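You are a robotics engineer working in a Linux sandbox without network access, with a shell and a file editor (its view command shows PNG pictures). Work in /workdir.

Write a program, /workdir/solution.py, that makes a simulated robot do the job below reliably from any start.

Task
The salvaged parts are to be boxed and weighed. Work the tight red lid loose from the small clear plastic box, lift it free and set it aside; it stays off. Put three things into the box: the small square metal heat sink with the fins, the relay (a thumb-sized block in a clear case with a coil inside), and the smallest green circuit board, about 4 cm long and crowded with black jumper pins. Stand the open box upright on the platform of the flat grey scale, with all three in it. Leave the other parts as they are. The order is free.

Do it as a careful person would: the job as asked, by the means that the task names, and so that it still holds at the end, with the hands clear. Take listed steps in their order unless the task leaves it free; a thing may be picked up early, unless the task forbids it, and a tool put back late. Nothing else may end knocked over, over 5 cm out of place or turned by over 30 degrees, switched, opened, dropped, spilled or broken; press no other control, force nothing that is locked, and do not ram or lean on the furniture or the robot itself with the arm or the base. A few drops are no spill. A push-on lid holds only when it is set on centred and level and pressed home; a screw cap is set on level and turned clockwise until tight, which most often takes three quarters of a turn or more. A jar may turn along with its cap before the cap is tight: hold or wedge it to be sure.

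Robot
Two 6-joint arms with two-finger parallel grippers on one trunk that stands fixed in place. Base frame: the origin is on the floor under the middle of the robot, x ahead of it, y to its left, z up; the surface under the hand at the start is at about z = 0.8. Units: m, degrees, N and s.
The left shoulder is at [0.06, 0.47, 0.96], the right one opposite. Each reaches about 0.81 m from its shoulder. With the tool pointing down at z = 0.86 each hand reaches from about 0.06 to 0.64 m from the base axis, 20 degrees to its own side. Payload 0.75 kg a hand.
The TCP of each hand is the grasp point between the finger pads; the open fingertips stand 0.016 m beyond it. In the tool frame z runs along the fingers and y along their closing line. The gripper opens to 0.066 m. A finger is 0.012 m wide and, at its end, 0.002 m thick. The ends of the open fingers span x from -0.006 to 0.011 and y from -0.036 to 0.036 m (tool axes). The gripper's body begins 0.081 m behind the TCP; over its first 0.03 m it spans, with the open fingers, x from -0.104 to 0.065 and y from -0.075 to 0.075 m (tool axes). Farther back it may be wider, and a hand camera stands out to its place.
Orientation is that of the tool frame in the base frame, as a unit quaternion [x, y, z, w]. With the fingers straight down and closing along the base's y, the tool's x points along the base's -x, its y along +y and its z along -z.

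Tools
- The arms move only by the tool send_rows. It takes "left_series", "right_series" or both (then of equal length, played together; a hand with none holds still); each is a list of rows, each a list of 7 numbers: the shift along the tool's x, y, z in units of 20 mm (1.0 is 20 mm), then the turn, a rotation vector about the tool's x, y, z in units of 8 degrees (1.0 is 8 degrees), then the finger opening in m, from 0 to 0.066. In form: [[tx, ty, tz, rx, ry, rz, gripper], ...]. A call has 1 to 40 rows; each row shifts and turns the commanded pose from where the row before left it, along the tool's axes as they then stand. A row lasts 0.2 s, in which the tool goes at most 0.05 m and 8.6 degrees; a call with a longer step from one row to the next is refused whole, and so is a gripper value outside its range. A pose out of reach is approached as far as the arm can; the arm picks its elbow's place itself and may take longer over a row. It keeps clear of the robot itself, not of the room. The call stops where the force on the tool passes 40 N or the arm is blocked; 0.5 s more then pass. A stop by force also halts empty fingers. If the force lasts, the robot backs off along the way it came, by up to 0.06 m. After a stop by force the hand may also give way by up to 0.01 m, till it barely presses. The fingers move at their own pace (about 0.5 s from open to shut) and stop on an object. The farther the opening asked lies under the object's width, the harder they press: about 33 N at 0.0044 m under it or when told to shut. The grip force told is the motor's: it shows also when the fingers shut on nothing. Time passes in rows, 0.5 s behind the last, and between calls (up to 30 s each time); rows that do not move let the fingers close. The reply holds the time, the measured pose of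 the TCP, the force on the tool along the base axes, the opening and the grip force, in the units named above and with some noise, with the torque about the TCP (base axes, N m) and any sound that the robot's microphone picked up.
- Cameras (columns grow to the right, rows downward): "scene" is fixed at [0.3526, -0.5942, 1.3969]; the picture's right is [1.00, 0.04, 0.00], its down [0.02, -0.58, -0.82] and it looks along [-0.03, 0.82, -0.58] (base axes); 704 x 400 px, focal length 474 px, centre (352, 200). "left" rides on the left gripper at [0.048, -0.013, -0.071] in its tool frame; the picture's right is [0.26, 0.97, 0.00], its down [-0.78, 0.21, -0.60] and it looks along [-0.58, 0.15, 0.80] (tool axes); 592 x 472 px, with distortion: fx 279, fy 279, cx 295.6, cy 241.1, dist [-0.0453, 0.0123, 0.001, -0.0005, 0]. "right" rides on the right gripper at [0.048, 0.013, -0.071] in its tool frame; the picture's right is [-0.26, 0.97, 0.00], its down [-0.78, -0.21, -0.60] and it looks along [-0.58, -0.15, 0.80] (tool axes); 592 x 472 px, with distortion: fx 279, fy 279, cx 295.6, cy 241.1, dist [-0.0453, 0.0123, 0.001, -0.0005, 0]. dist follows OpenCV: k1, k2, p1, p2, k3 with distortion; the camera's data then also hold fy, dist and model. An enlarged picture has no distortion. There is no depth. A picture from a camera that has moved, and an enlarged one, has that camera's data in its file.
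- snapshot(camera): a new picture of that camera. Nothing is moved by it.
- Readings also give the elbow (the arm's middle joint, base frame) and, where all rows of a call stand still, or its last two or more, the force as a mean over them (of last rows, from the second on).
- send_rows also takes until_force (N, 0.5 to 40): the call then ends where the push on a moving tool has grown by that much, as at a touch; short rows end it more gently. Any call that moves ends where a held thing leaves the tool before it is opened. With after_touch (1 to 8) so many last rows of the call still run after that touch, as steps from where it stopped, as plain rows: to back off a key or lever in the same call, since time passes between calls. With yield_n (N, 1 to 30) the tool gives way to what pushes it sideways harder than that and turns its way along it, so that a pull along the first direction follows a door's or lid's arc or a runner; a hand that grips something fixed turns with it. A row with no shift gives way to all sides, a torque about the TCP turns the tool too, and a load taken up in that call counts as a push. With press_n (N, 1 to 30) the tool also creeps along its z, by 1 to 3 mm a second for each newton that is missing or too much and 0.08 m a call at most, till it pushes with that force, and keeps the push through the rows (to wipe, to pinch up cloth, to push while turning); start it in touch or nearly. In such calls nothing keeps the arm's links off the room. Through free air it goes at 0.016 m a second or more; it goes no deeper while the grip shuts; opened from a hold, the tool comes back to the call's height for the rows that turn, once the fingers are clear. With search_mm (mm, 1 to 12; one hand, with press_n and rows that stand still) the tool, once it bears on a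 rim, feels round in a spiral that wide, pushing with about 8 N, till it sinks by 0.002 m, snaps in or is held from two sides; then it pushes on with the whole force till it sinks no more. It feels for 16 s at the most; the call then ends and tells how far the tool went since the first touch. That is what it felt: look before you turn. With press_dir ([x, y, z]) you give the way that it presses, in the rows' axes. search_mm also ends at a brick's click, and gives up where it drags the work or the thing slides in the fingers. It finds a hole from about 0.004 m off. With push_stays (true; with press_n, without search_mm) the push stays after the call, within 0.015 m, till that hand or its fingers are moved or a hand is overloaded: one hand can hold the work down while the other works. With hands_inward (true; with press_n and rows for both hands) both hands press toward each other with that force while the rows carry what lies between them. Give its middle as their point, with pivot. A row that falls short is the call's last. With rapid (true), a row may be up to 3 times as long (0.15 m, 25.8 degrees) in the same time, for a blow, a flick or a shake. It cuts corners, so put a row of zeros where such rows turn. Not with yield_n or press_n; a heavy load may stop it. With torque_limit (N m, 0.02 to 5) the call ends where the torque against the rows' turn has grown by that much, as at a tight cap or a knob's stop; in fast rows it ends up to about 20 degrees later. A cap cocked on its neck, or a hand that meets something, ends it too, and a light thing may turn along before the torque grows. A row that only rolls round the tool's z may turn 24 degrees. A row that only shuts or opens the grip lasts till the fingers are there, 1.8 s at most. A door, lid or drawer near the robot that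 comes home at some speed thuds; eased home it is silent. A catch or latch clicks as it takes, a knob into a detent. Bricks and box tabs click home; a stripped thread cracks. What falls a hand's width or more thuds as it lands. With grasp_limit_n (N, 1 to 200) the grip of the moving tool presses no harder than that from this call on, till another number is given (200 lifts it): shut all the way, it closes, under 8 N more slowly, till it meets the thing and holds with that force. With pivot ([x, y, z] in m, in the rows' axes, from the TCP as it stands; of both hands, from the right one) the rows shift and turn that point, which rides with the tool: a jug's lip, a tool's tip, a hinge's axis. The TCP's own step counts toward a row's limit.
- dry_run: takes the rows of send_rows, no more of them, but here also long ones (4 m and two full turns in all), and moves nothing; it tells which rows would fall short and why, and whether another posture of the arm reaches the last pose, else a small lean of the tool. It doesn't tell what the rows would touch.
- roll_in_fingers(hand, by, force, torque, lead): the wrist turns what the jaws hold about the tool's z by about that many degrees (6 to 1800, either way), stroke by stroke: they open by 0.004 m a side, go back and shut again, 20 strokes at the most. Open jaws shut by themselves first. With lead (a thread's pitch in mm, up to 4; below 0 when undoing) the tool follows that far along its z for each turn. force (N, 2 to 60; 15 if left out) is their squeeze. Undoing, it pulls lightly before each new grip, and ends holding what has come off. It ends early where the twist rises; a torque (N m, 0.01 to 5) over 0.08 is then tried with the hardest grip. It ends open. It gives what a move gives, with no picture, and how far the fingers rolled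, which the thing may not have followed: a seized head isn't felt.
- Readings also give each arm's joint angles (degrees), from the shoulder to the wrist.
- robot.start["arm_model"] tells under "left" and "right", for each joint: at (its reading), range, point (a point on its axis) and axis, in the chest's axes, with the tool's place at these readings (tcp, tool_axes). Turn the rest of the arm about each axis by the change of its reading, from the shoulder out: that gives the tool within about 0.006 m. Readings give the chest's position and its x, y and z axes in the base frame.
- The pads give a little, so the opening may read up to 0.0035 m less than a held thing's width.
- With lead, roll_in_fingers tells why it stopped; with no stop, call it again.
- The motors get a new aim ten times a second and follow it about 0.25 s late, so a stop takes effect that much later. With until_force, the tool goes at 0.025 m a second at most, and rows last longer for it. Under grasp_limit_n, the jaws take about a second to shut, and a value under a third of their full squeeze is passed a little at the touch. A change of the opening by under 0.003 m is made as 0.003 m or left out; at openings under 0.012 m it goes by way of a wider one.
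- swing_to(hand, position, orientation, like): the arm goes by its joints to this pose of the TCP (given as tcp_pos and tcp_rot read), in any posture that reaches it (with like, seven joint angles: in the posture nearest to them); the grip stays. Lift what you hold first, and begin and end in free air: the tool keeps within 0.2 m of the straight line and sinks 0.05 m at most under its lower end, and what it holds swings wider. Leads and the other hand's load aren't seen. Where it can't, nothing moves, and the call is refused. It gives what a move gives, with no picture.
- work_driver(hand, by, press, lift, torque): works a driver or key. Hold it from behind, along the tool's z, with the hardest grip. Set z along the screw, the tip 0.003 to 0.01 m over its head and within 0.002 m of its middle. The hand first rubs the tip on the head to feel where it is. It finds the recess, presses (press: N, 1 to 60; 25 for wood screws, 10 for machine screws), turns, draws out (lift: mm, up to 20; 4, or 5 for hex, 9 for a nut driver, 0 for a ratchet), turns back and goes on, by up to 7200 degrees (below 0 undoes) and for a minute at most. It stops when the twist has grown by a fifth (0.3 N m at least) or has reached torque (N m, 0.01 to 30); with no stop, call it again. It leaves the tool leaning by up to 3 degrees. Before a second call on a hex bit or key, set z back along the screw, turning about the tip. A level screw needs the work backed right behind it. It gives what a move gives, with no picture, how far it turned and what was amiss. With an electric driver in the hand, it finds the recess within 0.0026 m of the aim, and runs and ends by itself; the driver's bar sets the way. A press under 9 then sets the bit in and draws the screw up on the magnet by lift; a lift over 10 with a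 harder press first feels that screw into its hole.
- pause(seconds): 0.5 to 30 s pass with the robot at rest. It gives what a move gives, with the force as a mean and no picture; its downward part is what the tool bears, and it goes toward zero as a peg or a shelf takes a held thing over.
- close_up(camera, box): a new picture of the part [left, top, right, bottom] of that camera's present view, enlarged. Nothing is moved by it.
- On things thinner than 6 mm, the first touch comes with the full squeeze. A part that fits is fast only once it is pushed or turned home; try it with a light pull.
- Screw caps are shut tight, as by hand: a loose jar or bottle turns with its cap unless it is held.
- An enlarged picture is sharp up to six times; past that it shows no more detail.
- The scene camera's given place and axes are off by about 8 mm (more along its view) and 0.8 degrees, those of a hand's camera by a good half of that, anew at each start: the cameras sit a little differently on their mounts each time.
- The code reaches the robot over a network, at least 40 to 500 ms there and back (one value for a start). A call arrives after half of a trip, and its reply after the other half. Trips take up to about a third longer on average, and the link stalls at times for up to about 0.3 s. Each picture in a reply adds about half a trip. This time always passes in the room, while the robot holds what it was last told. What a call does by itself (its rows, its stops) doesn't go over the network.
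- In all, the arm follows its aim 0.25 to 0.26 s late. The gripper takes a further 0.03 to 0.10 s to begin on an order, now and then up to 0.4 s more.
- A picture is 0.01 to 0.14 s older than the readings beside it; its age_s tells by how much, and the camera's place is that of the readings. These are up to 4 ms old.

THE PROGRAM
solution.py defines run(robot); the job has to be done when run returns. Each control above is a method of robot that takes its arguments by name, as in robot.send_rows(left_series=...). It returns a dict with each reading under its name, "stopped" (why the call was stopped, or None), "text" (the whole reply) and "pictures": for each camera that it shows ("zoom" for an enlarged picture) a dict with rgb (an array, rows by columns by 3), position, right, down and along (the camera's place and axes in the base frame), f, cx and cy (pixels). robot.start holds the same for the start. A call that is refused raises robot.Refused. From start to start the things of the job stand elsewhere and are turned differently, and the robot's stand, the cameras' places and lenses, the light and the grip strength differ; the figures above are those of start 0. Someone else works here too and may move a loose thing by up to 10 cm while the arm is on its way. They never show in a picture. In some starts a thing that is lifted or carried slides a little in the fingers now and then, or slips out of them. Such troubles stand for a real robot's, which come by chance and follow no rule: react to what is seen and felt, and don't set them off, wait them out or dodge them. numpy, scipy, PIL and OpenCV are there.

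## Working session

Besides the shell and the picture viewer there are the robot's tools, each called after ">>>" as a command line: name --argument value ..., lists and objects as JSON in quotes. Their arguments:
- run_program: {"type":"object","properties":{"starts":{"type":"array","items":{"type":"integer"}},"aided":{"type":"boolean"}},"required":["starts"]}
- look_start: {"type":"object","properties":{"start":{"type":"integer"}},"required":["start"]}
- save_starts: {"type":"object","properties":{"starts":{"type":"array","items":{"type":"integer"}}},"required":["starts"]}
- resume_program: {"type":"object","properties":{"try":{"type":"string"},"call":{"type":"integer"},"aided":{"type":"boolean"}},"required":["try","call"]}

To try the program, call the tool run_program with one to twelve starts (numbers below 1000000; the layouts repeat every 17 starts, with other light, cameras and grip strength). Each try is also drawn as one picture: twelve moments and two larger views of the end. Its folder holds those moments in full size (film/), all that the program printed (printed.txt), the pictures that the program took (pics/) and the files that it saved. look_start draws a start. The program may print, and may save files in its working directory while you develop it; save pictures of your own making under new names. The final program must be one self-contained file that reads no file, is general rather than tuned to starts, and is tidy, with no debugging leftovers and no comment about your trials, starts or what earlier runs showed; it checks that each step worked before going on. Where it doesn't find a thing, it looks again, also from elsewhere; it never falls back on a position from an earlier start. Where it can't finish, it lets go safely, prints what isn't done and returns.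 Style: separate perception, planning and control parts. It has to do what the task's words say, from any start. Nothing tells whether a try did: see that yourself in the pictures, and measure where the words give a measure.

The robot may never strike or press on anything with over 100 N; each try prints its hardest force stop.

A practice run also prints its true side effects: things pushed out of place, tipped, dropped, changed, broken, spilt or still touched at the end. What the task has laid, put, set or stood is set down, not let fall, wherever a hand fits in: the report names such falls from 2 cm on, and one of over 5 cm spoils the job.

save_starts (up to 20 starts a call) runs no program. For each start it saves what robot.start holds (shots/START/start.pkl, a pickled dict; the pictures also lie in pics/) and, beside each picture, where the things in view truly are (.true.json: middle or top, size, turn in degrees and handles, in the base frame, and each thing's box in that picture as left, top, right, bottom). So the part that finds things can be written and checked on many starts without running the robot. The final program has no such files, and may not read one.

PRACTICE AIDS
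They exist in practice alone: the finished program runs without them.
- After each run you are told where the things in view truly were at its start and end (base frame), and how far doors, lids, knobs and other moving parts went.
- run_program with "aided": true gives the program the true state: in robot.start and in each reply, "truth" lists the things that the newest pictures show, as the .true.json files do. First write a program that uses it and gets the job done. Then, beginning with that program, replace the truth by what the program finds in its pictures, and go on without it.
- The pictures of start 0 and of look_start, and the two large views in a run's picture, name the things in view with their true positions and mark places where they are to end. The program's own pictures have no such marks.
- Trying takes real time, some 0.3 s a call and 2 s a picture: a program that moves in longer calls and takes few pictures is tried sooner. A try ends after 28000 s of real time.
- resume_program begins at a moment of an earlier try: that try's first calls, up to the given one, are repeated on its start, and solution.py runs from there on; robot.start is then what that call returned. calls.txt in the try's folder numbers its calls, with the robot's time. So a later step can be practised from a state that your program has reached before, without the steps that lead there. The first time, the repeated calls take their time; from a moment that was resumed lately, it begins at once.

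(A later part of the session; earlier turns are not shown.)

```bash
cd /workdir && wc -l dev/src/*.py && cat dev/src/c_things.py
```

```text
  157 dev/src/a_geometry.py
  250 dev/src/b_camera.py
  363 dev/src/c_things.py
  239 dev/src/d_planning.py
  197 dev/src/e_control.py
  361 dev/src/f_job.py
 1567 total


# ======================================================================================
# Perception: matching shapes
# ======================================================================================

def rounded_outline(half_x, half_y, radius, z, steps=6):
    angles = np.concatenate([np.linspace(0, np.pi / 2, steps + 1) + k * np.pi / 2 for k in range(4)])
    corners = np.repeat([[1, 1], [-1, 1], [-1, -1], [1, -1]], steps + 1, 0) * [half_x - radius, half_y - radius]
    return np.c_[corners + radius * np.c_[np.cos(angles), np.sin(angles)], np.full(len(angles), z)]


def rectangle(half_x, half_y, z):
    return np.array([[half_x, half_y, z], [-half_x, half_y, z], [-half_x, -half_y, z], [half_x, -half_y, z]])


def block(xs, ys, zs):
    return np.array(list(itertools.product(xs, ys, zs)), float)


def corners_of(size):
    """The corners of a block that stands with its middle over the origin."""
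    return block((-0.5, 0.5), (-0.5, 0.5), (0, 1)) * size


def segments(points, longest=0.045):
    """The straight pieces of a line through these points."""
    pieces = []
        stops = np.linspace(a, b, 2 + int(np.linalg.norm(b - a) / longest))
        pieces += zip(stops, stops[1:])
    return np.array(pieces)


def loop(points, longest=0.045):
    return segments(np.vstack([points, points[:1]]), longest)


def outside_by(points, corners):
    """How far each point lies outside the convex hull of the corners; below zero inside."""
    hull = corners[cv2.convexHull(np.float32(corners), returnPoints=False)[:, 0]]
    run = np.roll(hull, -1, 0) - hull
    normals = np.c_[run[:, 1], -run[:, 0]] / (np.linalg.norm(run, axis=1)[:, None] + 1e-9)
    return ((points[:, None] - hull) * normals).sum(2).max(1)


def fit_outline(view, mask, shape, guess, level=True):
    """Shift and turn a shape till its silhouette matches the mask's edge; a level one keeps its height.

    Returns its pose and the share of the edge that fits.
    """
    edge = np.vstack(cv2.findContours(np.uint8(mask), cv2.RETR_EXTERNAL, cv2.CHAIN_APPROX_NONE)[0])[:, 0]
    free = ~np.pad(view.hidden[2:-2, 2:-2], 2, constant_values=True)
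    edge = edge[free[edge[:, 1], edge[:, 0]]] + 0.5
    edge = edge[::1 + len(edge) // 250]
    if len(edge) < 20:
        return guess, 0.0
    per_metre = view.focal / np.linalg.norm(guess[:3, 3] - view.pose[:3, 3])
    freedom = np.array([1, 1, 0, 0, 0, 20] if level else [1, 1, 1, 8, 8, 20])

    def misfit(change):
        placed = nudged(guess, change * freedom)
        gaps = np.min([outside_by(edge, view.project(apply(placed, piece))) for piece in shape], 0)
        return np.r_[(gaps + 0.45) / per_metre * 1000, change / 0.03]

    change = np.zeros(6)
    for scale in (8, 2, 0.6):
        change = least_squares(misfit, change, loss="cauchy", f_scale=scale, x_scale=0.003, max_nfev=20).x
    return nudged(guess, change * freedom), np.mean(abs(misfit(change)[:-6]) < 1.0 + 700 / per_metre)


def covered_share(view, mask, points):
    """How much of the hull of these points the mask fills, as far as it is in sight."""
    hull = cv2.fillConvexPoly(np.zeros(mask.shape, np.uint8), cv2.convexHull(np.int32(view.project(points))), 1)
    in_sight = (hull > 0) & ~view.hidden
    return (mask & in_sight).sum() / (in_sight.sum() + 1)


def blobs(mask, least):
    """The mask's connected regions of at least so many cells, largest first."""
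    count, labels, stats, _ = cv2.connectedComponentsWithStats(np.uint8(mask))
    return [labels == k for k in sorted(range(1, count), key=lambda k: -stats[k, 4]) if stats[k, 4] >= least]


def footprint(view, mask, z):
    """The pose (long side along y) and the size of the rectangle round a region, taken to lie at z."""
    edge = np.vstack(cv2.findContours(np.uint8(mask), cv2.RETR_EXTERNAL, cv2.CHAIN_APPROX_NONE)[0])[:, 0] + 0.5
    middle, size, angle = cv2.minAreaRect(np.float32(view.on_level(edge, z)[:, :2]))
    return flat_pose(*middle, wrapped(angle + 90 * (size[0] > size[1]), 180)), np.sort(size)


def slid(image, shift):
    return cv2.warpAffine(image, np.c_[np.eye(2), shift], image.shape[::-1], borderMode=cv2.BORDER_REPLICATE)


def colours_on(view, T, size):
    """The colours that the view shows on the middle of a block's top face."""
    spots = np.c_[np.mgrid[-0.4:0.4:24j, -0.4:0.4:24j].reshape(2, -1).T, np.ones(576)] * size
    column, row = np.floor(view.project(apply(T, spots))).astype(int).T
    inside = (column >= 0) & (column < view.rgb.shape[1]) & (row >= 0) & (row < view.rgb.shape[0])
    column, row = column[inside], row[inside]
    return blur(view.rgb, 1)[row, column][~view.hidden[row, column]] + 6


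def plain_share(colours, spread, tint=1.4):
    """The share of these colours that are grey within a factor `tint` and alike within a factor `spread`."""
    if not len(colours):
        return 0.0
    light = colours.mean(1)
    grey = colours.max(1) < tint * colours.min(1)
    return np.mean(grey & (abs(np.log(light / np.median(light))) < np.log(spread)))


class Lines:
    """How clearly each pixel of a view lies on a line of each direction, from 0 to 1."""

    ANGLES = np.arange(12) * np.pi / 12

    def __init__(self, view, middle):
        self.view = view
        self.per_metre = view.focal / np.linalg.norm(middle - view.pose[:3, 3])
        self.unseen = np.pad(view.hidden[1:-1, 1:-1], 1, constant_values=True)
        self.maps = None

    def steps(self, image, half):
        """Take steps in the image as lines; one of `half` counts as half clear."""
        sigma = max(1.0, 0.0004 * self.per_metre)
        dy, dx = np.gradient(blur(image, sigma) * 2.5 * sigma)
        strengths = np.maximum([abs(dy * np.cos(a) - dx * np.sin(a)) - 1.5 * abs(dx * np.cos(a) + dy * np.sin(a))
                                for a in self.ANGLES], 0)
        self.maps = np.float32(strengths / (strengths + half) * ~self.unseen)
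        return self

    def streaks(self, image, half, wanted):
        """Take lone thin streaks that are higher than both their sides as lines, within the wanted area."""
        width = max(1.6, 0.001 * self.per_metre)
        smooth, maps = blur(image, width / 2), []
        for a in self.ANGLES:
            along = np.array([np.cos(a), np.sin(a)]) * width
            line = sum(slid(smooth, k * along) for k in (-2, -1, 0, 1, 2)) / 5
            across = 1.3 * along[::-1] * [1, -1]
            strength = np.maximum(line - np.maximum(slid(line, across), slid(line, -across)), 0) * wanted
            clear = strength / (strength + half)
            maps.append(clear - blur(clear, 3 * width))
        self.maps = np.float32(maps) * ~self.unseen
        return self

    def widened(self, slack):
        size = 2 * int(slack * self.per_metre) + 1
        return np.array([cv2.dilate(plane, np.ones((size, size))) for plane in self.maps]) * ~self.unseen

    def support(self, frame, places, maps):
        """The mean of the maps along a wire frame's segments at each place, given as (x, y, yaw).

        What is out of sight counts a little against a place.
        """
        cos, sin = np.cos(places[:, 2:]), np.sin(places[:, 2:])
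        x, y, z = frame.reshape(-1, 3).T
        ends = np.stack([places[:, :1] + cos * x - sin * y, places[:, 1:2] + sin * x + cos * y, z + 0 * cos], 2)
        pixels = self.view.project(ends.reshape(-1, 3)).reshape(len(places), -1, 2, 2)
        run = pixels[:, :, 1] - pixels[:, :, 0]
        direction = np.round(np.arctan2(run[..., 1], run[..., 0]) / self.ANGLES[1]).astype(int) % len(self.ANGLES)
        total = missing = 0
        for share in (0.125, 0.375, 0.625, 0.875):
            spots = np.clip(pixels[:, :, 0] + run * share, 0, np.array(maps.shape[:0:-1]) - 1).astype(int)
            total = total + maps[direction, spots[..., 1], spots[..., 0]] / 4
            missing = missing + self.unseen[spots[..., 1], spots[..., 0]] / 4
        lengths = np.linalg.norm(frame[:, 1] - frame[:, 0], axis=1)
        return total @ lengths / ((1 - 0.7 * missing) @ lengths)

    def search(self, frame, middle, reach, period=180):
        """Likely poses of a wire frame on the level of `middle` and within reach of it, as (support, pose)."""
        frame = frame + UP * middle[2]
        step = np.r_[[np.linalg.norm(frame[..., :2], axis=2).max() / 9] * 2, np.radians(10)]
        offsets = np.arange(-reach, reach + step[0] / 2, step[0])
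        spots = np.array([[middle[0] + x, middle[1] + y, frame[..., 2].mean()] for x in offsets for y in offsets])
        spots = spots[self.view.shows(spots), :2]
        if not len(spots):
            return []
        maps = self.widened(0.7 * step[0])
        layers = [np.c_[spots, np.full(len(spots), yaw)] for yaw in np.radians(np.arange(0, period, 10))]
        scores = np.concatenate([self.support(frame, layer, maps) for layer in layers])
        places, best = np.vstack(layers), []
        for _ in range(16):
            best.append(places[scores.argmax()])
            scores[(abs(places - best[-1]) < 1.5 * step).all(1)] = 0
        around = np.array(list(itertools.product(range(-2, 3), repeat=3)))
        for finer in (2, 4, 9, 20):
            maps = self.widened(0.7 * step[0] / finer)
            nearby = [place + around * step / finer for place in best]
            best = [near[self.support(frame, near, maps).argmax()] for near in nearby]
        scores = self.support(frame, np.array(best), (self.maps + self.widened(0.0006)) / 2)
        return [(score, flat_pose(x, y, np.degrees(yaw), middle[2])) for score, (x, y, yaw) in zip(scores, best)]


# ======================================================================================
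# Perception: the things of the job
# ======================================================================================
# A thing's frame lies under its middle, on whatever it stands on; its longer side runs along y.
# A finder looks within `reach` of `middle`, on that level, and yields sightings.
# A clarity of 1 or more is beyond doubt.

Sighting = collections.namedtuple("Sighting", "clarity pose size")

LID_SIZE = np.array([0.09, 0.13, 0.06])
BOX_SIZE = np.array([0.082, 0.122, 0.053])
SCALE_SIZE = np.array([0.17, 0.22, 0.018])
HEAT_SINK_SIZE = np.array([0.04, 0.04, 0.014])
RELAY_SIZE = np.array([0.026, 0.033, 0.021])
BOARD_SIZE = np.array([0.027, 0.039, 0.019])
PAN = np.array([0, 0.018, 0.018])
FLAP_FOOT = 0.0335

# The lid as it sits on the box: its body and a flap at either end.
LID = [np.vstack([rounded_outline(0.045 - inset, 0.065 - inset, 0.0294 - inset, z) for inset, z in
                  [(0, 0.043), (0, 0.0576), (0.0009, 0.0593), (0.0029, 0.06)]])]
LID += [block((-0.025, 0.025), (end * 0.0631, end * 0.0651), (FLAP_FOOT, 0.0545)) for end in (-1, 1)]
RIM = loop(rounded_outline(0.041, 0.061, 0.025, 0.052, 3))
SCALE_TOP = np.vstack([loop(rounded_outline(0.085, 0.11, 0.02, 0.018, 2), 0.08),
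                       loop(rectangle(0.0305, 0.012, 0.018) - [0, 0.086, 0])])
FINS = np.vstack([segments(np.array([[x + side, -0.0215, 0.014], [x + side, 0.0215, 0.014]]), 0.03)
                  for x in np.linspace(-0.01925, 0.01925, 8) for side in (-0.00075, 0.00075)])


def brightness(view):
    return np.log(view.rgb.mean(2) + 10)


def tints(view):
    """How much yellower and how much greener than red each pixel is, whatever its brightness."""
    red, green, blue = np.moveaxis(np.log(blur(view.rgb, 0.7) + 15), 2, 0)
    return (red + green) / 2 - blue, green - red


def red_mask(rgb):
    red, green, blue = np.moveaxis(blur(rgb, 0.8), 2, 0)
    redness = red - green - np.maximum(1.5 * (green - blue), blue - green)
    core = grown(grown(redness > 0.2 * green + 4, -1), 1)
    return (redness > 0.42 * cv2.dilate(redness, np.ones((7, 7)))) & grown(core, 1) | grown(core, -2)


def upright_half_turn(T):
    """The same pose of a thing that looks alike from both ends, with its yaw within 90 degrees of zero."""
    return T if T[0, 0] > 0 else T @ flat_pose(0, 0, 180, 0)


def find_lid(view, middle, reach):
    """The lid, in the frame of the box that it would sit on. It may lie level or askew."""
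    for region in blobs(red_mask(view.rgb), 300)[:2]:
        rough, size = footprint(view, region, middle[2] + 0.053)
        starts = [flat_pose(*middle[:2], yaw, middle[2]) for yaw in (0, 60, 120)]
        if 0.04 < size[0] and size[1] < 0.2:
            starts += [at_height(rough, middle[2]) @ flat_pose(0, 0, yaw, 0) for yaw in (0, 90)]
        found, share = max((fit_outline(view, region, LID, start) for start in starts), key=lambda fit: fit[1])
        if share < 0.85:
            askew, better = fit_outline(view, region, LID, found, level=False)
            found, share = (askew, better - 0.1) if better - 0.1 > share else (found, share)
        if distance(found, middle) < reach and 0.5 < covered_share(view, region, apply(found, LID[0])):
            yield Sighting(share / 0.72, upright_half_turn(found), LID_SIZE)


def find_box(view, middle, reach):
    """The open box, by its rim."""
    for support, found in Lines(view, middle + UP * 0.05).steps(brightness(view), 0.03).search(RIM, middle, reach):
        if plain_share(colours_on(view, found, BOX_SIZE), 1.35) > 0.35:
            yield Sighting(support / 0.72, upright_half_turn(found), BOX_SIZE)


def find_scale(view, middle, reach):
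    """The scale, with its display towards -y."""
    for support, found in Lines(view, middle).steps(brightness(view), 0.06).search(SCALE_TOP, middle, reach, 360):
        if plain_share(colours_on(view, found, SCALE_SIZE), 1.3) > 0.6:
            yield Sighting(support / 0.6, found, SCALE_SIZE)


def find_heat_sink(view, middle, reach):
    """The heat sink, by its fins or, where they don't face up, by its outline against the bench."""
    for support, found in Lines(view, middle).steps(brightness(view), 0.06).search(FINS, middle, reach):
        if plain_share(colours_on(view, found, HEAT_SINK_SIZE), 2.2, 1.8) > 0.8:
            yield Sighting(support / 0.68, found, HEAT_SINK_SIZE)
    yellow = blur(tints(view)[0], 1)
    for region in blobs(grown(grown(yellow > -0.12, -3), 3) & ~view.hidden, 1500):
        rough, size = footprint(view, region, middle[2] + 0.01)
        if 0.015 < size[0] and 0.036 < size[1] < 0.08 and distance(rough, middle) < reach:
            for size, yaw in itertools.product((HEAT_SINK_SIZE, HEAT_SINK_SIZE[::-1]), (0, 90)):
                start = at_height(rough, middle[2]) @ flat_pose(0, 0, yaw, 0)
                found, share = fit_outline(view, region, [corners_of(size)], start)
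                area = cv2.contourArea(cv2.convexHull(np.float32(view.project(apply(found, corners_of(size))))))
                if region.sum() > 0.75 * area and plain_share(colours_on(view, found, size), 2.2, 1.8) > 0.8:
                    yield Sighting(share / 0.92, found, size)


def find_relay(view, middle, reach):
    """The relay, by the yellowish edges of its clear case; it may lie on any side."""
    yellow, green = tints(view)
    light = brightness(view) > np.percentile(brightness(view), 70)
    gaudy = (yellow - np.median(yellow[light]) > 0.45) | (abs(green - np.median(green[light])) > 0.2)
    lines = Lines(view, middle).streaks(yellow, 0.006, ~grown(gaudy, 3))
    end = rectangle(0.0124, 0.01, -0.016)
    case = np.vstack([loop(end), np.stack([end, end * [1, 1, -1]], 1)])
    for axes, needed in (([0, 2, 1], 0.42), ([1, 2, 0], 0.45), ([1, 0, 2], 0.45)):
        size = RELAY_SIZE[[0, 2, 1]][axes]
        for support, found in lines.search(case[..., axes] + UP * size[2] / 2, middle, reach, 360):
            yield Sighting(support / needed, found, size)


def find_board(view, middle, reach):
    """The small board: a patch of green that its plate just holds, with nothing green around."""
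    top = TopView(view, middle, reach + 0.04, middle[2] + 0.009, 0.001)
    red, green, blue = np.moveaxis(blur(top.rgb, 0.6) + 6, 2, 0)
    greenness = green / np.maximum(red, blue) * top.seen
    is_green = greenness > 1.3
    if not is_green.any():
        return
    ground = top.seen & (greenness < 1.15) & ((blue > 1.25 * red) | (green > 1.2 * np.median(green[is_green])))
    cells = top.place(np.argwhere(np.ones_like(is_green))[:, ::-1])
    wanted = ((abs(cells - middle)[:, :2] < reach).all(1) & view.shows(cells)).reshape(is_green.shape)
    grid = np.mgrid[-35:36, -35:36][::-1] / 1000
    for yaw in range(0, 180, 3):
        across, along = np.tensordot(about_z(-yaw)[:2, :2], grid, 1)
        beyond = np.maximum(abs(across) - BOARD_SIZE[0] / 2, abs(along) - BOARD_SIZE[1] / 2)
        inside = np.clip(0.5 - beyond / 0.001, 0, 1)
        around = np.float32((beyond > 0.002) & (beyond < 0.012))
        score = (cv2.filter2D(np.float32(is_green - 0.3 * ground - 0.3 * ~top.seen), -1, inside)
                 - cv2.filter2D(np.float32(2 * (greenness > 1.15) + 0.15 * ~top.seen), -1, around)) / inside.sum()
        _, most, _, cell = cv2.minMaxLoc(score * wanted)
        yield Sighting(most / 0.14, flat_pose(*top.place(np.array(cell))[0, :2], yaw, middle[2]), BOARD_SIZE)


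class Thing:
    """Something to be found, and where it was last seen.

    It stands on one of `levels`, and shows well from `height` over the bench in a picture `span` wide.
    """

    def __init__(self, name, finder, levels, height, span):
        self.name, self.finder, self.levels, self.height, self.span = name, finder, levels, height, span
        self.pose = self.size = self.doubted_at = None

    def middle(self):
        return apply(self.pose, UP * self.size[2] / 2)

    def outline(self):
        return apply(self.pose, loop(rectangle(*self.size[:2] / 2, 0), 0.02)[:, 0])

    def spot_in(self, view, middle, reach, clarity=1.0, levels=None):
        """Take note of the thing if the view shows it clearly enough. Returns whether it does."""
        sightings = [sighting for level in levels or self.levels
                     for sighting in self.finder(view, np.r_[middle[:2], level], reach)]
        best = max(sightings, key=lambda sighting: sighting.clarity, default=None)
        if best is None or best.clarity < clarity:
            return False
        self.pose, self.size = best.pose, best.size
        return True

    def stays_in(self, view):
        """Whether the view shows the thing where it was last seen, rather than somewhere near."""
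        place = self.pose[:3, 3]
        sightings = list(self.finder(view, place, 0.012)) + list(self.finder(view, place, 0.04))
        there = max((sighting.clarity for sighting in sightings if distance(sighting.pose, place) < 0.009), default=0)
        return there > 0.7 and not any(sighting.clarity > max(1, 1.15 * there) for sighting in sightings)
```

```bash
cd /workdir && cat dev/src/f_job.py
```

```text
# ======================================================================================
# The job
# ======================================================================================

class Job:
    """The steps of the job. Each starts from what it sees, and raises Trouble if it did not work."""

    def __init__(self, robot):
        self.link = Link(robot)
        self.mishaps = (Trouble, robot.Refused)
        self.arms = self.left, self.right = Arm(self.link, "left"), Arm(self.link, "right")
        self.busy = self.left
        self.lid = Thing("lid", find_lid, [BENCH, BENCH - FLAP_FOOT], 0.2, None)
        self.box = Thing("box", find_box, [BENCH], 0.2, 0.21)
        self.scale = Thing("scale", find_scale, [BENCH], 0.27, None)
        self.relay = Thing("relay", find_relay, [BENCH + 0.002], 0.18, 0.19)
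        self.board = Thing("circuit board", find_board, [BENCH + 0.002], 0.18, 0.19)
        self.heat_sink = Thing("heat sink", find_heat_sink, [BENCH], 0.18, 0.19)
        # Two parts lie at the ends of the box's floor, and the heat sink across them.
        self.places = {self.relay: [0, -0.024, 0.003], self.board: [0, 0.021, 0.003], self.heat_sink: [0, 0, 0.023]}
        self.bench_views = []
        self.bench = None
        self.wedgings = itertools.cycle(WEDGINGS)

    # ---- getting about -----------------------------------------------------------------

    def park(self, arm):
        goal = pose([0.33, arm.side * 0.42, 1.08], aim(0, 90))
        if np.linalg.norm(arm.pose[:3, 3] - goal[:3, 3]) > 0.03:
            arm.rise()
            arm.grip = OPEN
            arm.travel(goal)

    def bring(self, arm, goal, alone=True):
        """Take a hand to a pose by way of the travelling height, the other arm making room."""
        if alone:
            self.park(self.right if arm is self.left else self.left)
            self.busy = arm
        arm.rise()
        arm.travel(at_height(goal, max(goal[2, 3], CLEAR)))
        if goal[2, 3] < CLEAR:
            arm.move(goal, step=0.015)

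    def clear_hands(self):
        """Put back what is still held, and lift both hands clear."""
        for arm in self.arms:
            if arm.load:
                self.bring(arm, at_height(arm.load.taken_at, CLEAR), alone=False)
                arm.move(arm.load.taken_at, step=0.008, free=False)
                arm.release(arm.width + 0.012)
            arm.rise()
            arm.fingers(OPEN)

    # ---- looking -----------------------------------------------------------------------

    def look_round(self):
        """See roughly where the box is, with the fixed camera or else with the hands' cameras."""
        ahead = np.array([0.42, 0.0, BENCH])
        scene = View(self.link.call("snapshot", camera="scene")["pictures"]["scene"])
        if not self.lid.spot_in(scene, ahead, 0.6, 0.8, [BENCH]):
            self.find(self.lid, ahead, 0.4, 0.8)

    def calibrate(self):
        """Learn where the cameras sit on the hands and how far the joint readings are off."""
        for arm in self.arms:
            arm.travel(pose([0.45, arm.side * 0.37, 1.39], aim(-arm.side * 14, 0)))
            mount = mount_from_fingers(arm.look(), arm.model.mount)
            if mount is not None:
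                arm.model.mount = mount
        for arm in self.arms:
            self.park(arm)
        self.look_round()
        middle = np.r_[self.lid.pose[:2, 3], BENCH]
        shots, self.bench_views = [], []
        for index, arm in enumerate(self.arms):
            for goal in survey_poses(arm.model, middle, arm.side, 8):
                self.bring(arm, goal)
                self.bench_views.append(arm.look())
                shots.append((index, arm.joints(), BenchMarks(self.bench_views[-1], middle + [0, arm.side * 0.05, 0])))
        if min(calibrate([arm.model for arm in self.arms], shots)) < 5:
            raise Trouble("the views of the bench do not agree")
        for view, (index, q, _) in zip(self.bench_views, shots):
            view.pose = self.arms[index].model.camera(q)

    def view_of(self, spot, height, span=None, swing=0.0):
        """A view of a spot on the bench from whichever hand suits; None if neither can see it."""
        spot = np.r_[spot[:2], BENCH]
        for arm in sorted(self.arms, key=lambda arm: -arm.side * (spot[1] + 0.05) - 0.15 * (arm is self.busy)):
            goal = viewpoint(arm.model, spot, height, -arm.side * swing)
            if goal is not None:
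                arm.grip = OPEN
                self.bring(arm, goal)
                return arm.look(spot + UP * 0.02, span) if span else arm.look()
        return None

    def find(self, thing, near=None, radius=0.25, clarity=1.0, levels=None):
        """Look for a thing where it was last seen, or `near` there, and then all round."""
        centre = thing.pose[:3, 3] if near is None else near
        for spot, swing in search_spots(centre, radius):
            view = self.view_of(spot, thing.height, thing.span, swing)
            if view is None:
                continue
            if thing in self.places:
                for other in self.places:
                    if other is not thing and other.pose is None:
                        other.spot_in(view, spot, 0.12)
            if thing.spot_in(view, spot, 0.12 if thing.span else 0.25, clarity, levels):
                if distance(thing.pose, spot) > 0.04:
                    view = self.view_of(thing.pose[:3, 3], thing.height, thing.span)
                    if view is not None and not thing.spot_in(view, thing.pose[:3, 3], 0.03, 0.85 * clarity, levels):
                        continue
                return
        if thing in self.places:
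            thing.pose = None
        raise Trouble(f"the {thing.name} is not to be seen")

    def confirm(self, arm, thing, span=None):
        """Glance at a thing from close by, to be sure that it has not been moved meanwhile.

        One that was doubted, and was then found in the same place, is not doubted again.
        """
        doubted_at, thing.doubted_at = thing.doubted_at, None
        if doubted_at is not None and distance(thing.pose, doubted_at) < 0.005:
            return
        if not thing.stays_in(arm.look(thing.middle(), span) if span else arm.look()):
            thing.doubted_at = thing.pose[:3, 3]
            raise Trouble(f"the {thing.name} seems to have been moved")

    # ---- the lid -----------------------------------------------------------------------

    def lid_is_loose(self):
        sounds = " ".join(self.link.sounds)
        return sounds.rfind("pop") > sounds.rfind("snap")

    def loosen_lid(self):
        """Wedge the box between both hands: one holds the tub while the other ramps up under a flap."""
        box = self.lid.pose
        end, height = next(self.wedgings)
        holder, wedge = self.arms[::end]
        holder.grip = OPEN
        self.bring(holder, end_pose(box, end, 0.085, 0.022, 45))
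        self.bring(wedge, at_height(end_pose(box, -end, 0.09, 0, 48), CLEAR), alone=False)
        self.confirm(wedge, self.lid)
        wedge.grip = 0.036
        wedge.move(end_pose(box, -end, 0.09, height, 48), step=0.015)
        holder.move(end_pose(box, end, 0.053, 0.022, 45), step=0.01, within=0.002)
        wedge.move(end_pose(box, -end, 0.06, height, 48), step=0.01, free=False)
        for away in np.arange(0.048, 0.022, -0.005):
            if self.lid_is_loose() or holder.move(end_pose(box, end, away, 0.022, 45), free=False):
                break
        wedge.move(end_pose(box, -end, 0.095, 0.024, 48), step=0.01)
        holder.move(end_pose(box, end, 0.085, 0.024, 45), step=0.01)
        for arm in self.arms:
            arm.rise()
        if not self.lid_is_loose():
            raise Trouble("the lid did not come loose")

    def lid_lies_aside(self):
        middle = apply(self.lid.pose, UP * 0.05)
        return middle[2] < BENCH + 0.035 and self.bench.at(middle) > 0.04

    def set_lid_aside(self):
        grasps = [(arm, start, grasp) for start, grasp in flap_grasps(self.lid.pose) for arm in self.arms
                  if within_reach(arm.model, start, grasp)]
        options = ((arm, start, grasp, lid_rest(arm.model, self.bench, self.lid.pose, grasp, self.box.pose, margin))
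                   for margin in (0.035, 0.025, 0.015, 0.005) for arm, start, grasp in grasps)
        arm, start, grasp, rest = first((option for option in options if option[3] is not None),
                                        "the lid cannot be taken to a free place")
        arm.grip = OPEN
        self.bring(arm, at_height(start, CLEAR))
        self.confirm(arm, self.lid)
        arm.move(start, step=0.015)
        arm.move(grasp, step=0.01, within=0.002)
        try:
            arm.take(self.lid, 0.043, 0.056)
        except Trouble:
            arm.move(start, step=0.01)
            raise
        if not self.lid_is_loose():
            arm.release(OPEN)
            arm.move(start, step=0.01)
            raise Trouble("the lid has snapped shut again")
        height = max(grasp[2, 3], BENCH + 0.05) + 0.03
        arm.move(at_height(grasp, height), step=0.008)
        arm.move(at_height(rest, height))
        arm.move(rest, step=0.01, free=False)
        arm.release(OPEN)
        arm.move(shifted(arm.pose, UP * 0.012 - 0.02 * unit(rest[:3, 2] * [1, 1, 0])))

    def open_box(self):
        if self.bench is None or not self.lid_is_loose():
            beside = self.lid.pose[:3, 3] + [-0.03, 0.22, 0]
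            view = self.view_of(beside, 0.27)
            self.bench = FreeBench(self.bench_views + [view], beside)
            self.heat_sink.spot_in(view, beside, 0.18, 0.8)
        self.find(self.lid)
        if not self.lid_is_loose():
            self.loosen_lid()
            self.find(self.lid)
        if self.box.pose is None:
            self.box.pose = at_height(self.lid.pose, BENCH)
        if not self.lid_lies_aside():
            self.set_lid_aside()
            self.find(self.lid)
            if not self.lid_lies_aside():
                raise Trouble("the lid does not lie clear on the bench")
        self.find(self.box)

    # ---- the parts ---------------------------------------------------------------------

    def best_grasp(self, part):
        crosswise = 80 if part is self.relay else 18
        options = [(arm, grasp) for arm in self.arms
                   for grasp in part_grasps(arm.model, part, crosswise, (self.box, self.lid))]
        options.sort(key=lambda option: option[1].cost + 10 * (option[0] is self.right))
        return first(options, f"the {part.name} is out of reach")

    def make_room(self, part):
        """Stand the box a little further from a part that lies too near it to be taken."""
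        others = [other for other in self.places if other.pose is not None and not self.is_over_box(other)]
        self.carry_box_to(roomier_spot(self.box.pose, [part, self.lid] + others))
        self.find(self.box)
        self.find(part)

    def pick(self, part):
        """Take hold of a part and lift it. Returns the arm that holds it."""
        arm, grasp = self.best_grasp(part)
        if clearance(np.vstack([grasp.sweep, part.outline()]), self.box.pose, BOX_SIZE) < 0.001:
            self.make_room(part)
            arm, grasp = self.best_grasp(part)
        arm.grip = OPEN
        self.bring(arm, grasp.start)
        self.confirm(arm, part, 0.12)
        arm.fingers(grasp.width + PLAY)
        arm.move(grasp.pose, step=0.008, within=0.0025, free=False)
        arm.take(part, grasp.width - 0.006, grasp.width + 0.009)
        arm.rise()
        return arm

    def lower_into_box(self, arm, part):
        in_hand = arm.load.in_hand.copy()
        in_hand[1, 3] = 0
        goal = release_pose(arm.model, self.box.pose, part.size, in_hand, arm.width + 0.001, self.places[part])
        if goal is None:
            raise Trouble(f"the box is out of reach with the {part.name}")
        self.bring(arm, at_height(goal, CLEAR))
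        self.confirm(arm, self.box)
        arm.move(goal, step=0.008, free=False)
        arm.release(arm.width + 0.007)
        arm.rise()

    def is_over_box(self, part):
        beside, _ = gaps(part.middle(), self.box.pose, BOX_SIZE)
        return beside[0] < -0.003

    def shows_in_box(self, part):
        """Look into the box for a part, and round it. A part let go over it that is not outside is in it."""
        self.find(self.box)
        view = self.busy.look(self.box.middle(), self.box.span)
        floor = self.box.pose[:3, 3] + UP * 0.003
        was_over = self.is_over_box(part)
        if part.spot_in(view, floor, 0.035, 0.8, [floor[2], floor[2] + 0.02]):
            return self.is_over_box(part)
        return self.is_over_box(part) if part.spot_in(view, floor, 0.12) else was_over

    def box_part(self, part):
        if self.box.doubted_at is not None:
            self.find(self.box)
        if part.pose is None:
            self.find(part, self.box.pose[:3, 3] + [0.1, 0.08, 0], 0.5)
        elif distance(part.pose, self.box.middle()) < 0.09 and self.shows_in_box(part):
            return
        else:
            self.find(part)
        self.lower_into_box(self.pick(part), part)
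        if not self.shows_in_box(part):
            raise Trouble(f"the {part.name} is not in the box")

    # ---- the scale ---------------------------------------------------------------------

    def box_is_on_pan(self):
        x, y, _ = apply(inverse(self.scale.pose), self.box.pose[:3, 3]) - PAN
        return abs(x) < 0.02 and abs(y) < 0.025

    def carry_box_to(self, spot):
        """Pinch a wall of the box, carry it level and stand it on a spot."""
        options = ((arm, grasp, goal) for stretch in (48, 38) for grasp in wall_grasps(self.box.pose)
                   for arm in self.arms if within_reach(arm.model, grasp, stretch=stretch)
                   for goal in set_down_poses(self.box.pose, grasp, spot)
                   if within_reach(arm.model, goal, stretch=stretch))
        arm, grasp, goal = first(options, "no arm can carry the box")
        arm.grip = OPEN
        self.bring(arm, shifted(grasp, UP * 0.033))
        self.confirm(arm, self.box)
        arm.fingers(0.02)
        arm.move(grasp, step=0.008, within=0.0025)
        arm.take(self.box, 0.002, 0.012)
        height = goal[2, 3] + 0.03
        arm.move(at_height(grasp, height), step=0.008, within=0.004)
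        arm.move(at_height(goal, height), step=0.015)
        arm.move(shifted(goal, UP * -0.002), step=0.005, free=False)
        arm.release(0.02)
        arm.move(shifted(goal, UP * 0.04), step=0.01)

    def weigh(self):
        if self.scale.pose is None:
            seen = any(self.scale.spot_in(view, self.box.middle(), 0.4) for view in self.bench_views[::-1])
            self.find(self.scale, None if seen else self.box.middle(), 0.5)
        elif self.scale.doubted_at is not None:
            self.find(self.scale)
        self.find(self.box, clarity=0.9)
        if not self.box_is_on_pan():
            pan = apply(self.scale.pose, PAN)
            self.box.levels = [BENCH, (BENCH + pan[2]) / 2, pan[2]]
            self.carry_box_to(pan)
            self.find(self.box, clarity=0.85, levels=[pan[2]])
        self.confirm(self.busy, self.scale)
        if not self.box_is_on_pan():
            raise Trouble("the box does not stand on the pan")

    # ---- the whole ---------------------------------------------------------------------

    def persist(self, tries, step, *arguments):
        """Try a step until it works. Returns whether it did."""
        for _ in range(tries):
            try:
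                step(*arguments)
                return True
            except self.mishaps as mishap:
                print(f"Setback: {mishap}.")
            try:
                self.clear_hands()
            except self.mishaps as mishap:
                print(f"Setback: {mishap}.")
        return False

    def work(self):
        """Do the job. Returns what is left undone."""
        if not (self.persist(2, self.calibrate) and self.persist(7, self.open_box)):
            return ["the box is not open, filled or weighed"]
        undone = [f"the {part.name} is not in the box" for part in self.places if not self.persist(6, self.box_part, part)]
        if not self.persist(5, self.weigh):
            undone.append("the box is not on the scale")
        return undone


WEDGINGS = [(1, 0.021), (1, 0.024), (-1, 0.021)]


def first(options, otherwise):
    for option in options:
        return option
    raise Trouble(otherwise)


def run(robot):
    job = Job(robot)
    undone = job.work()
    for arm in job.arms:
        job.persist(2, job.park, arm)
    print("Not done: " + "; ".join(undone) + "." if undone else "Done.")
```

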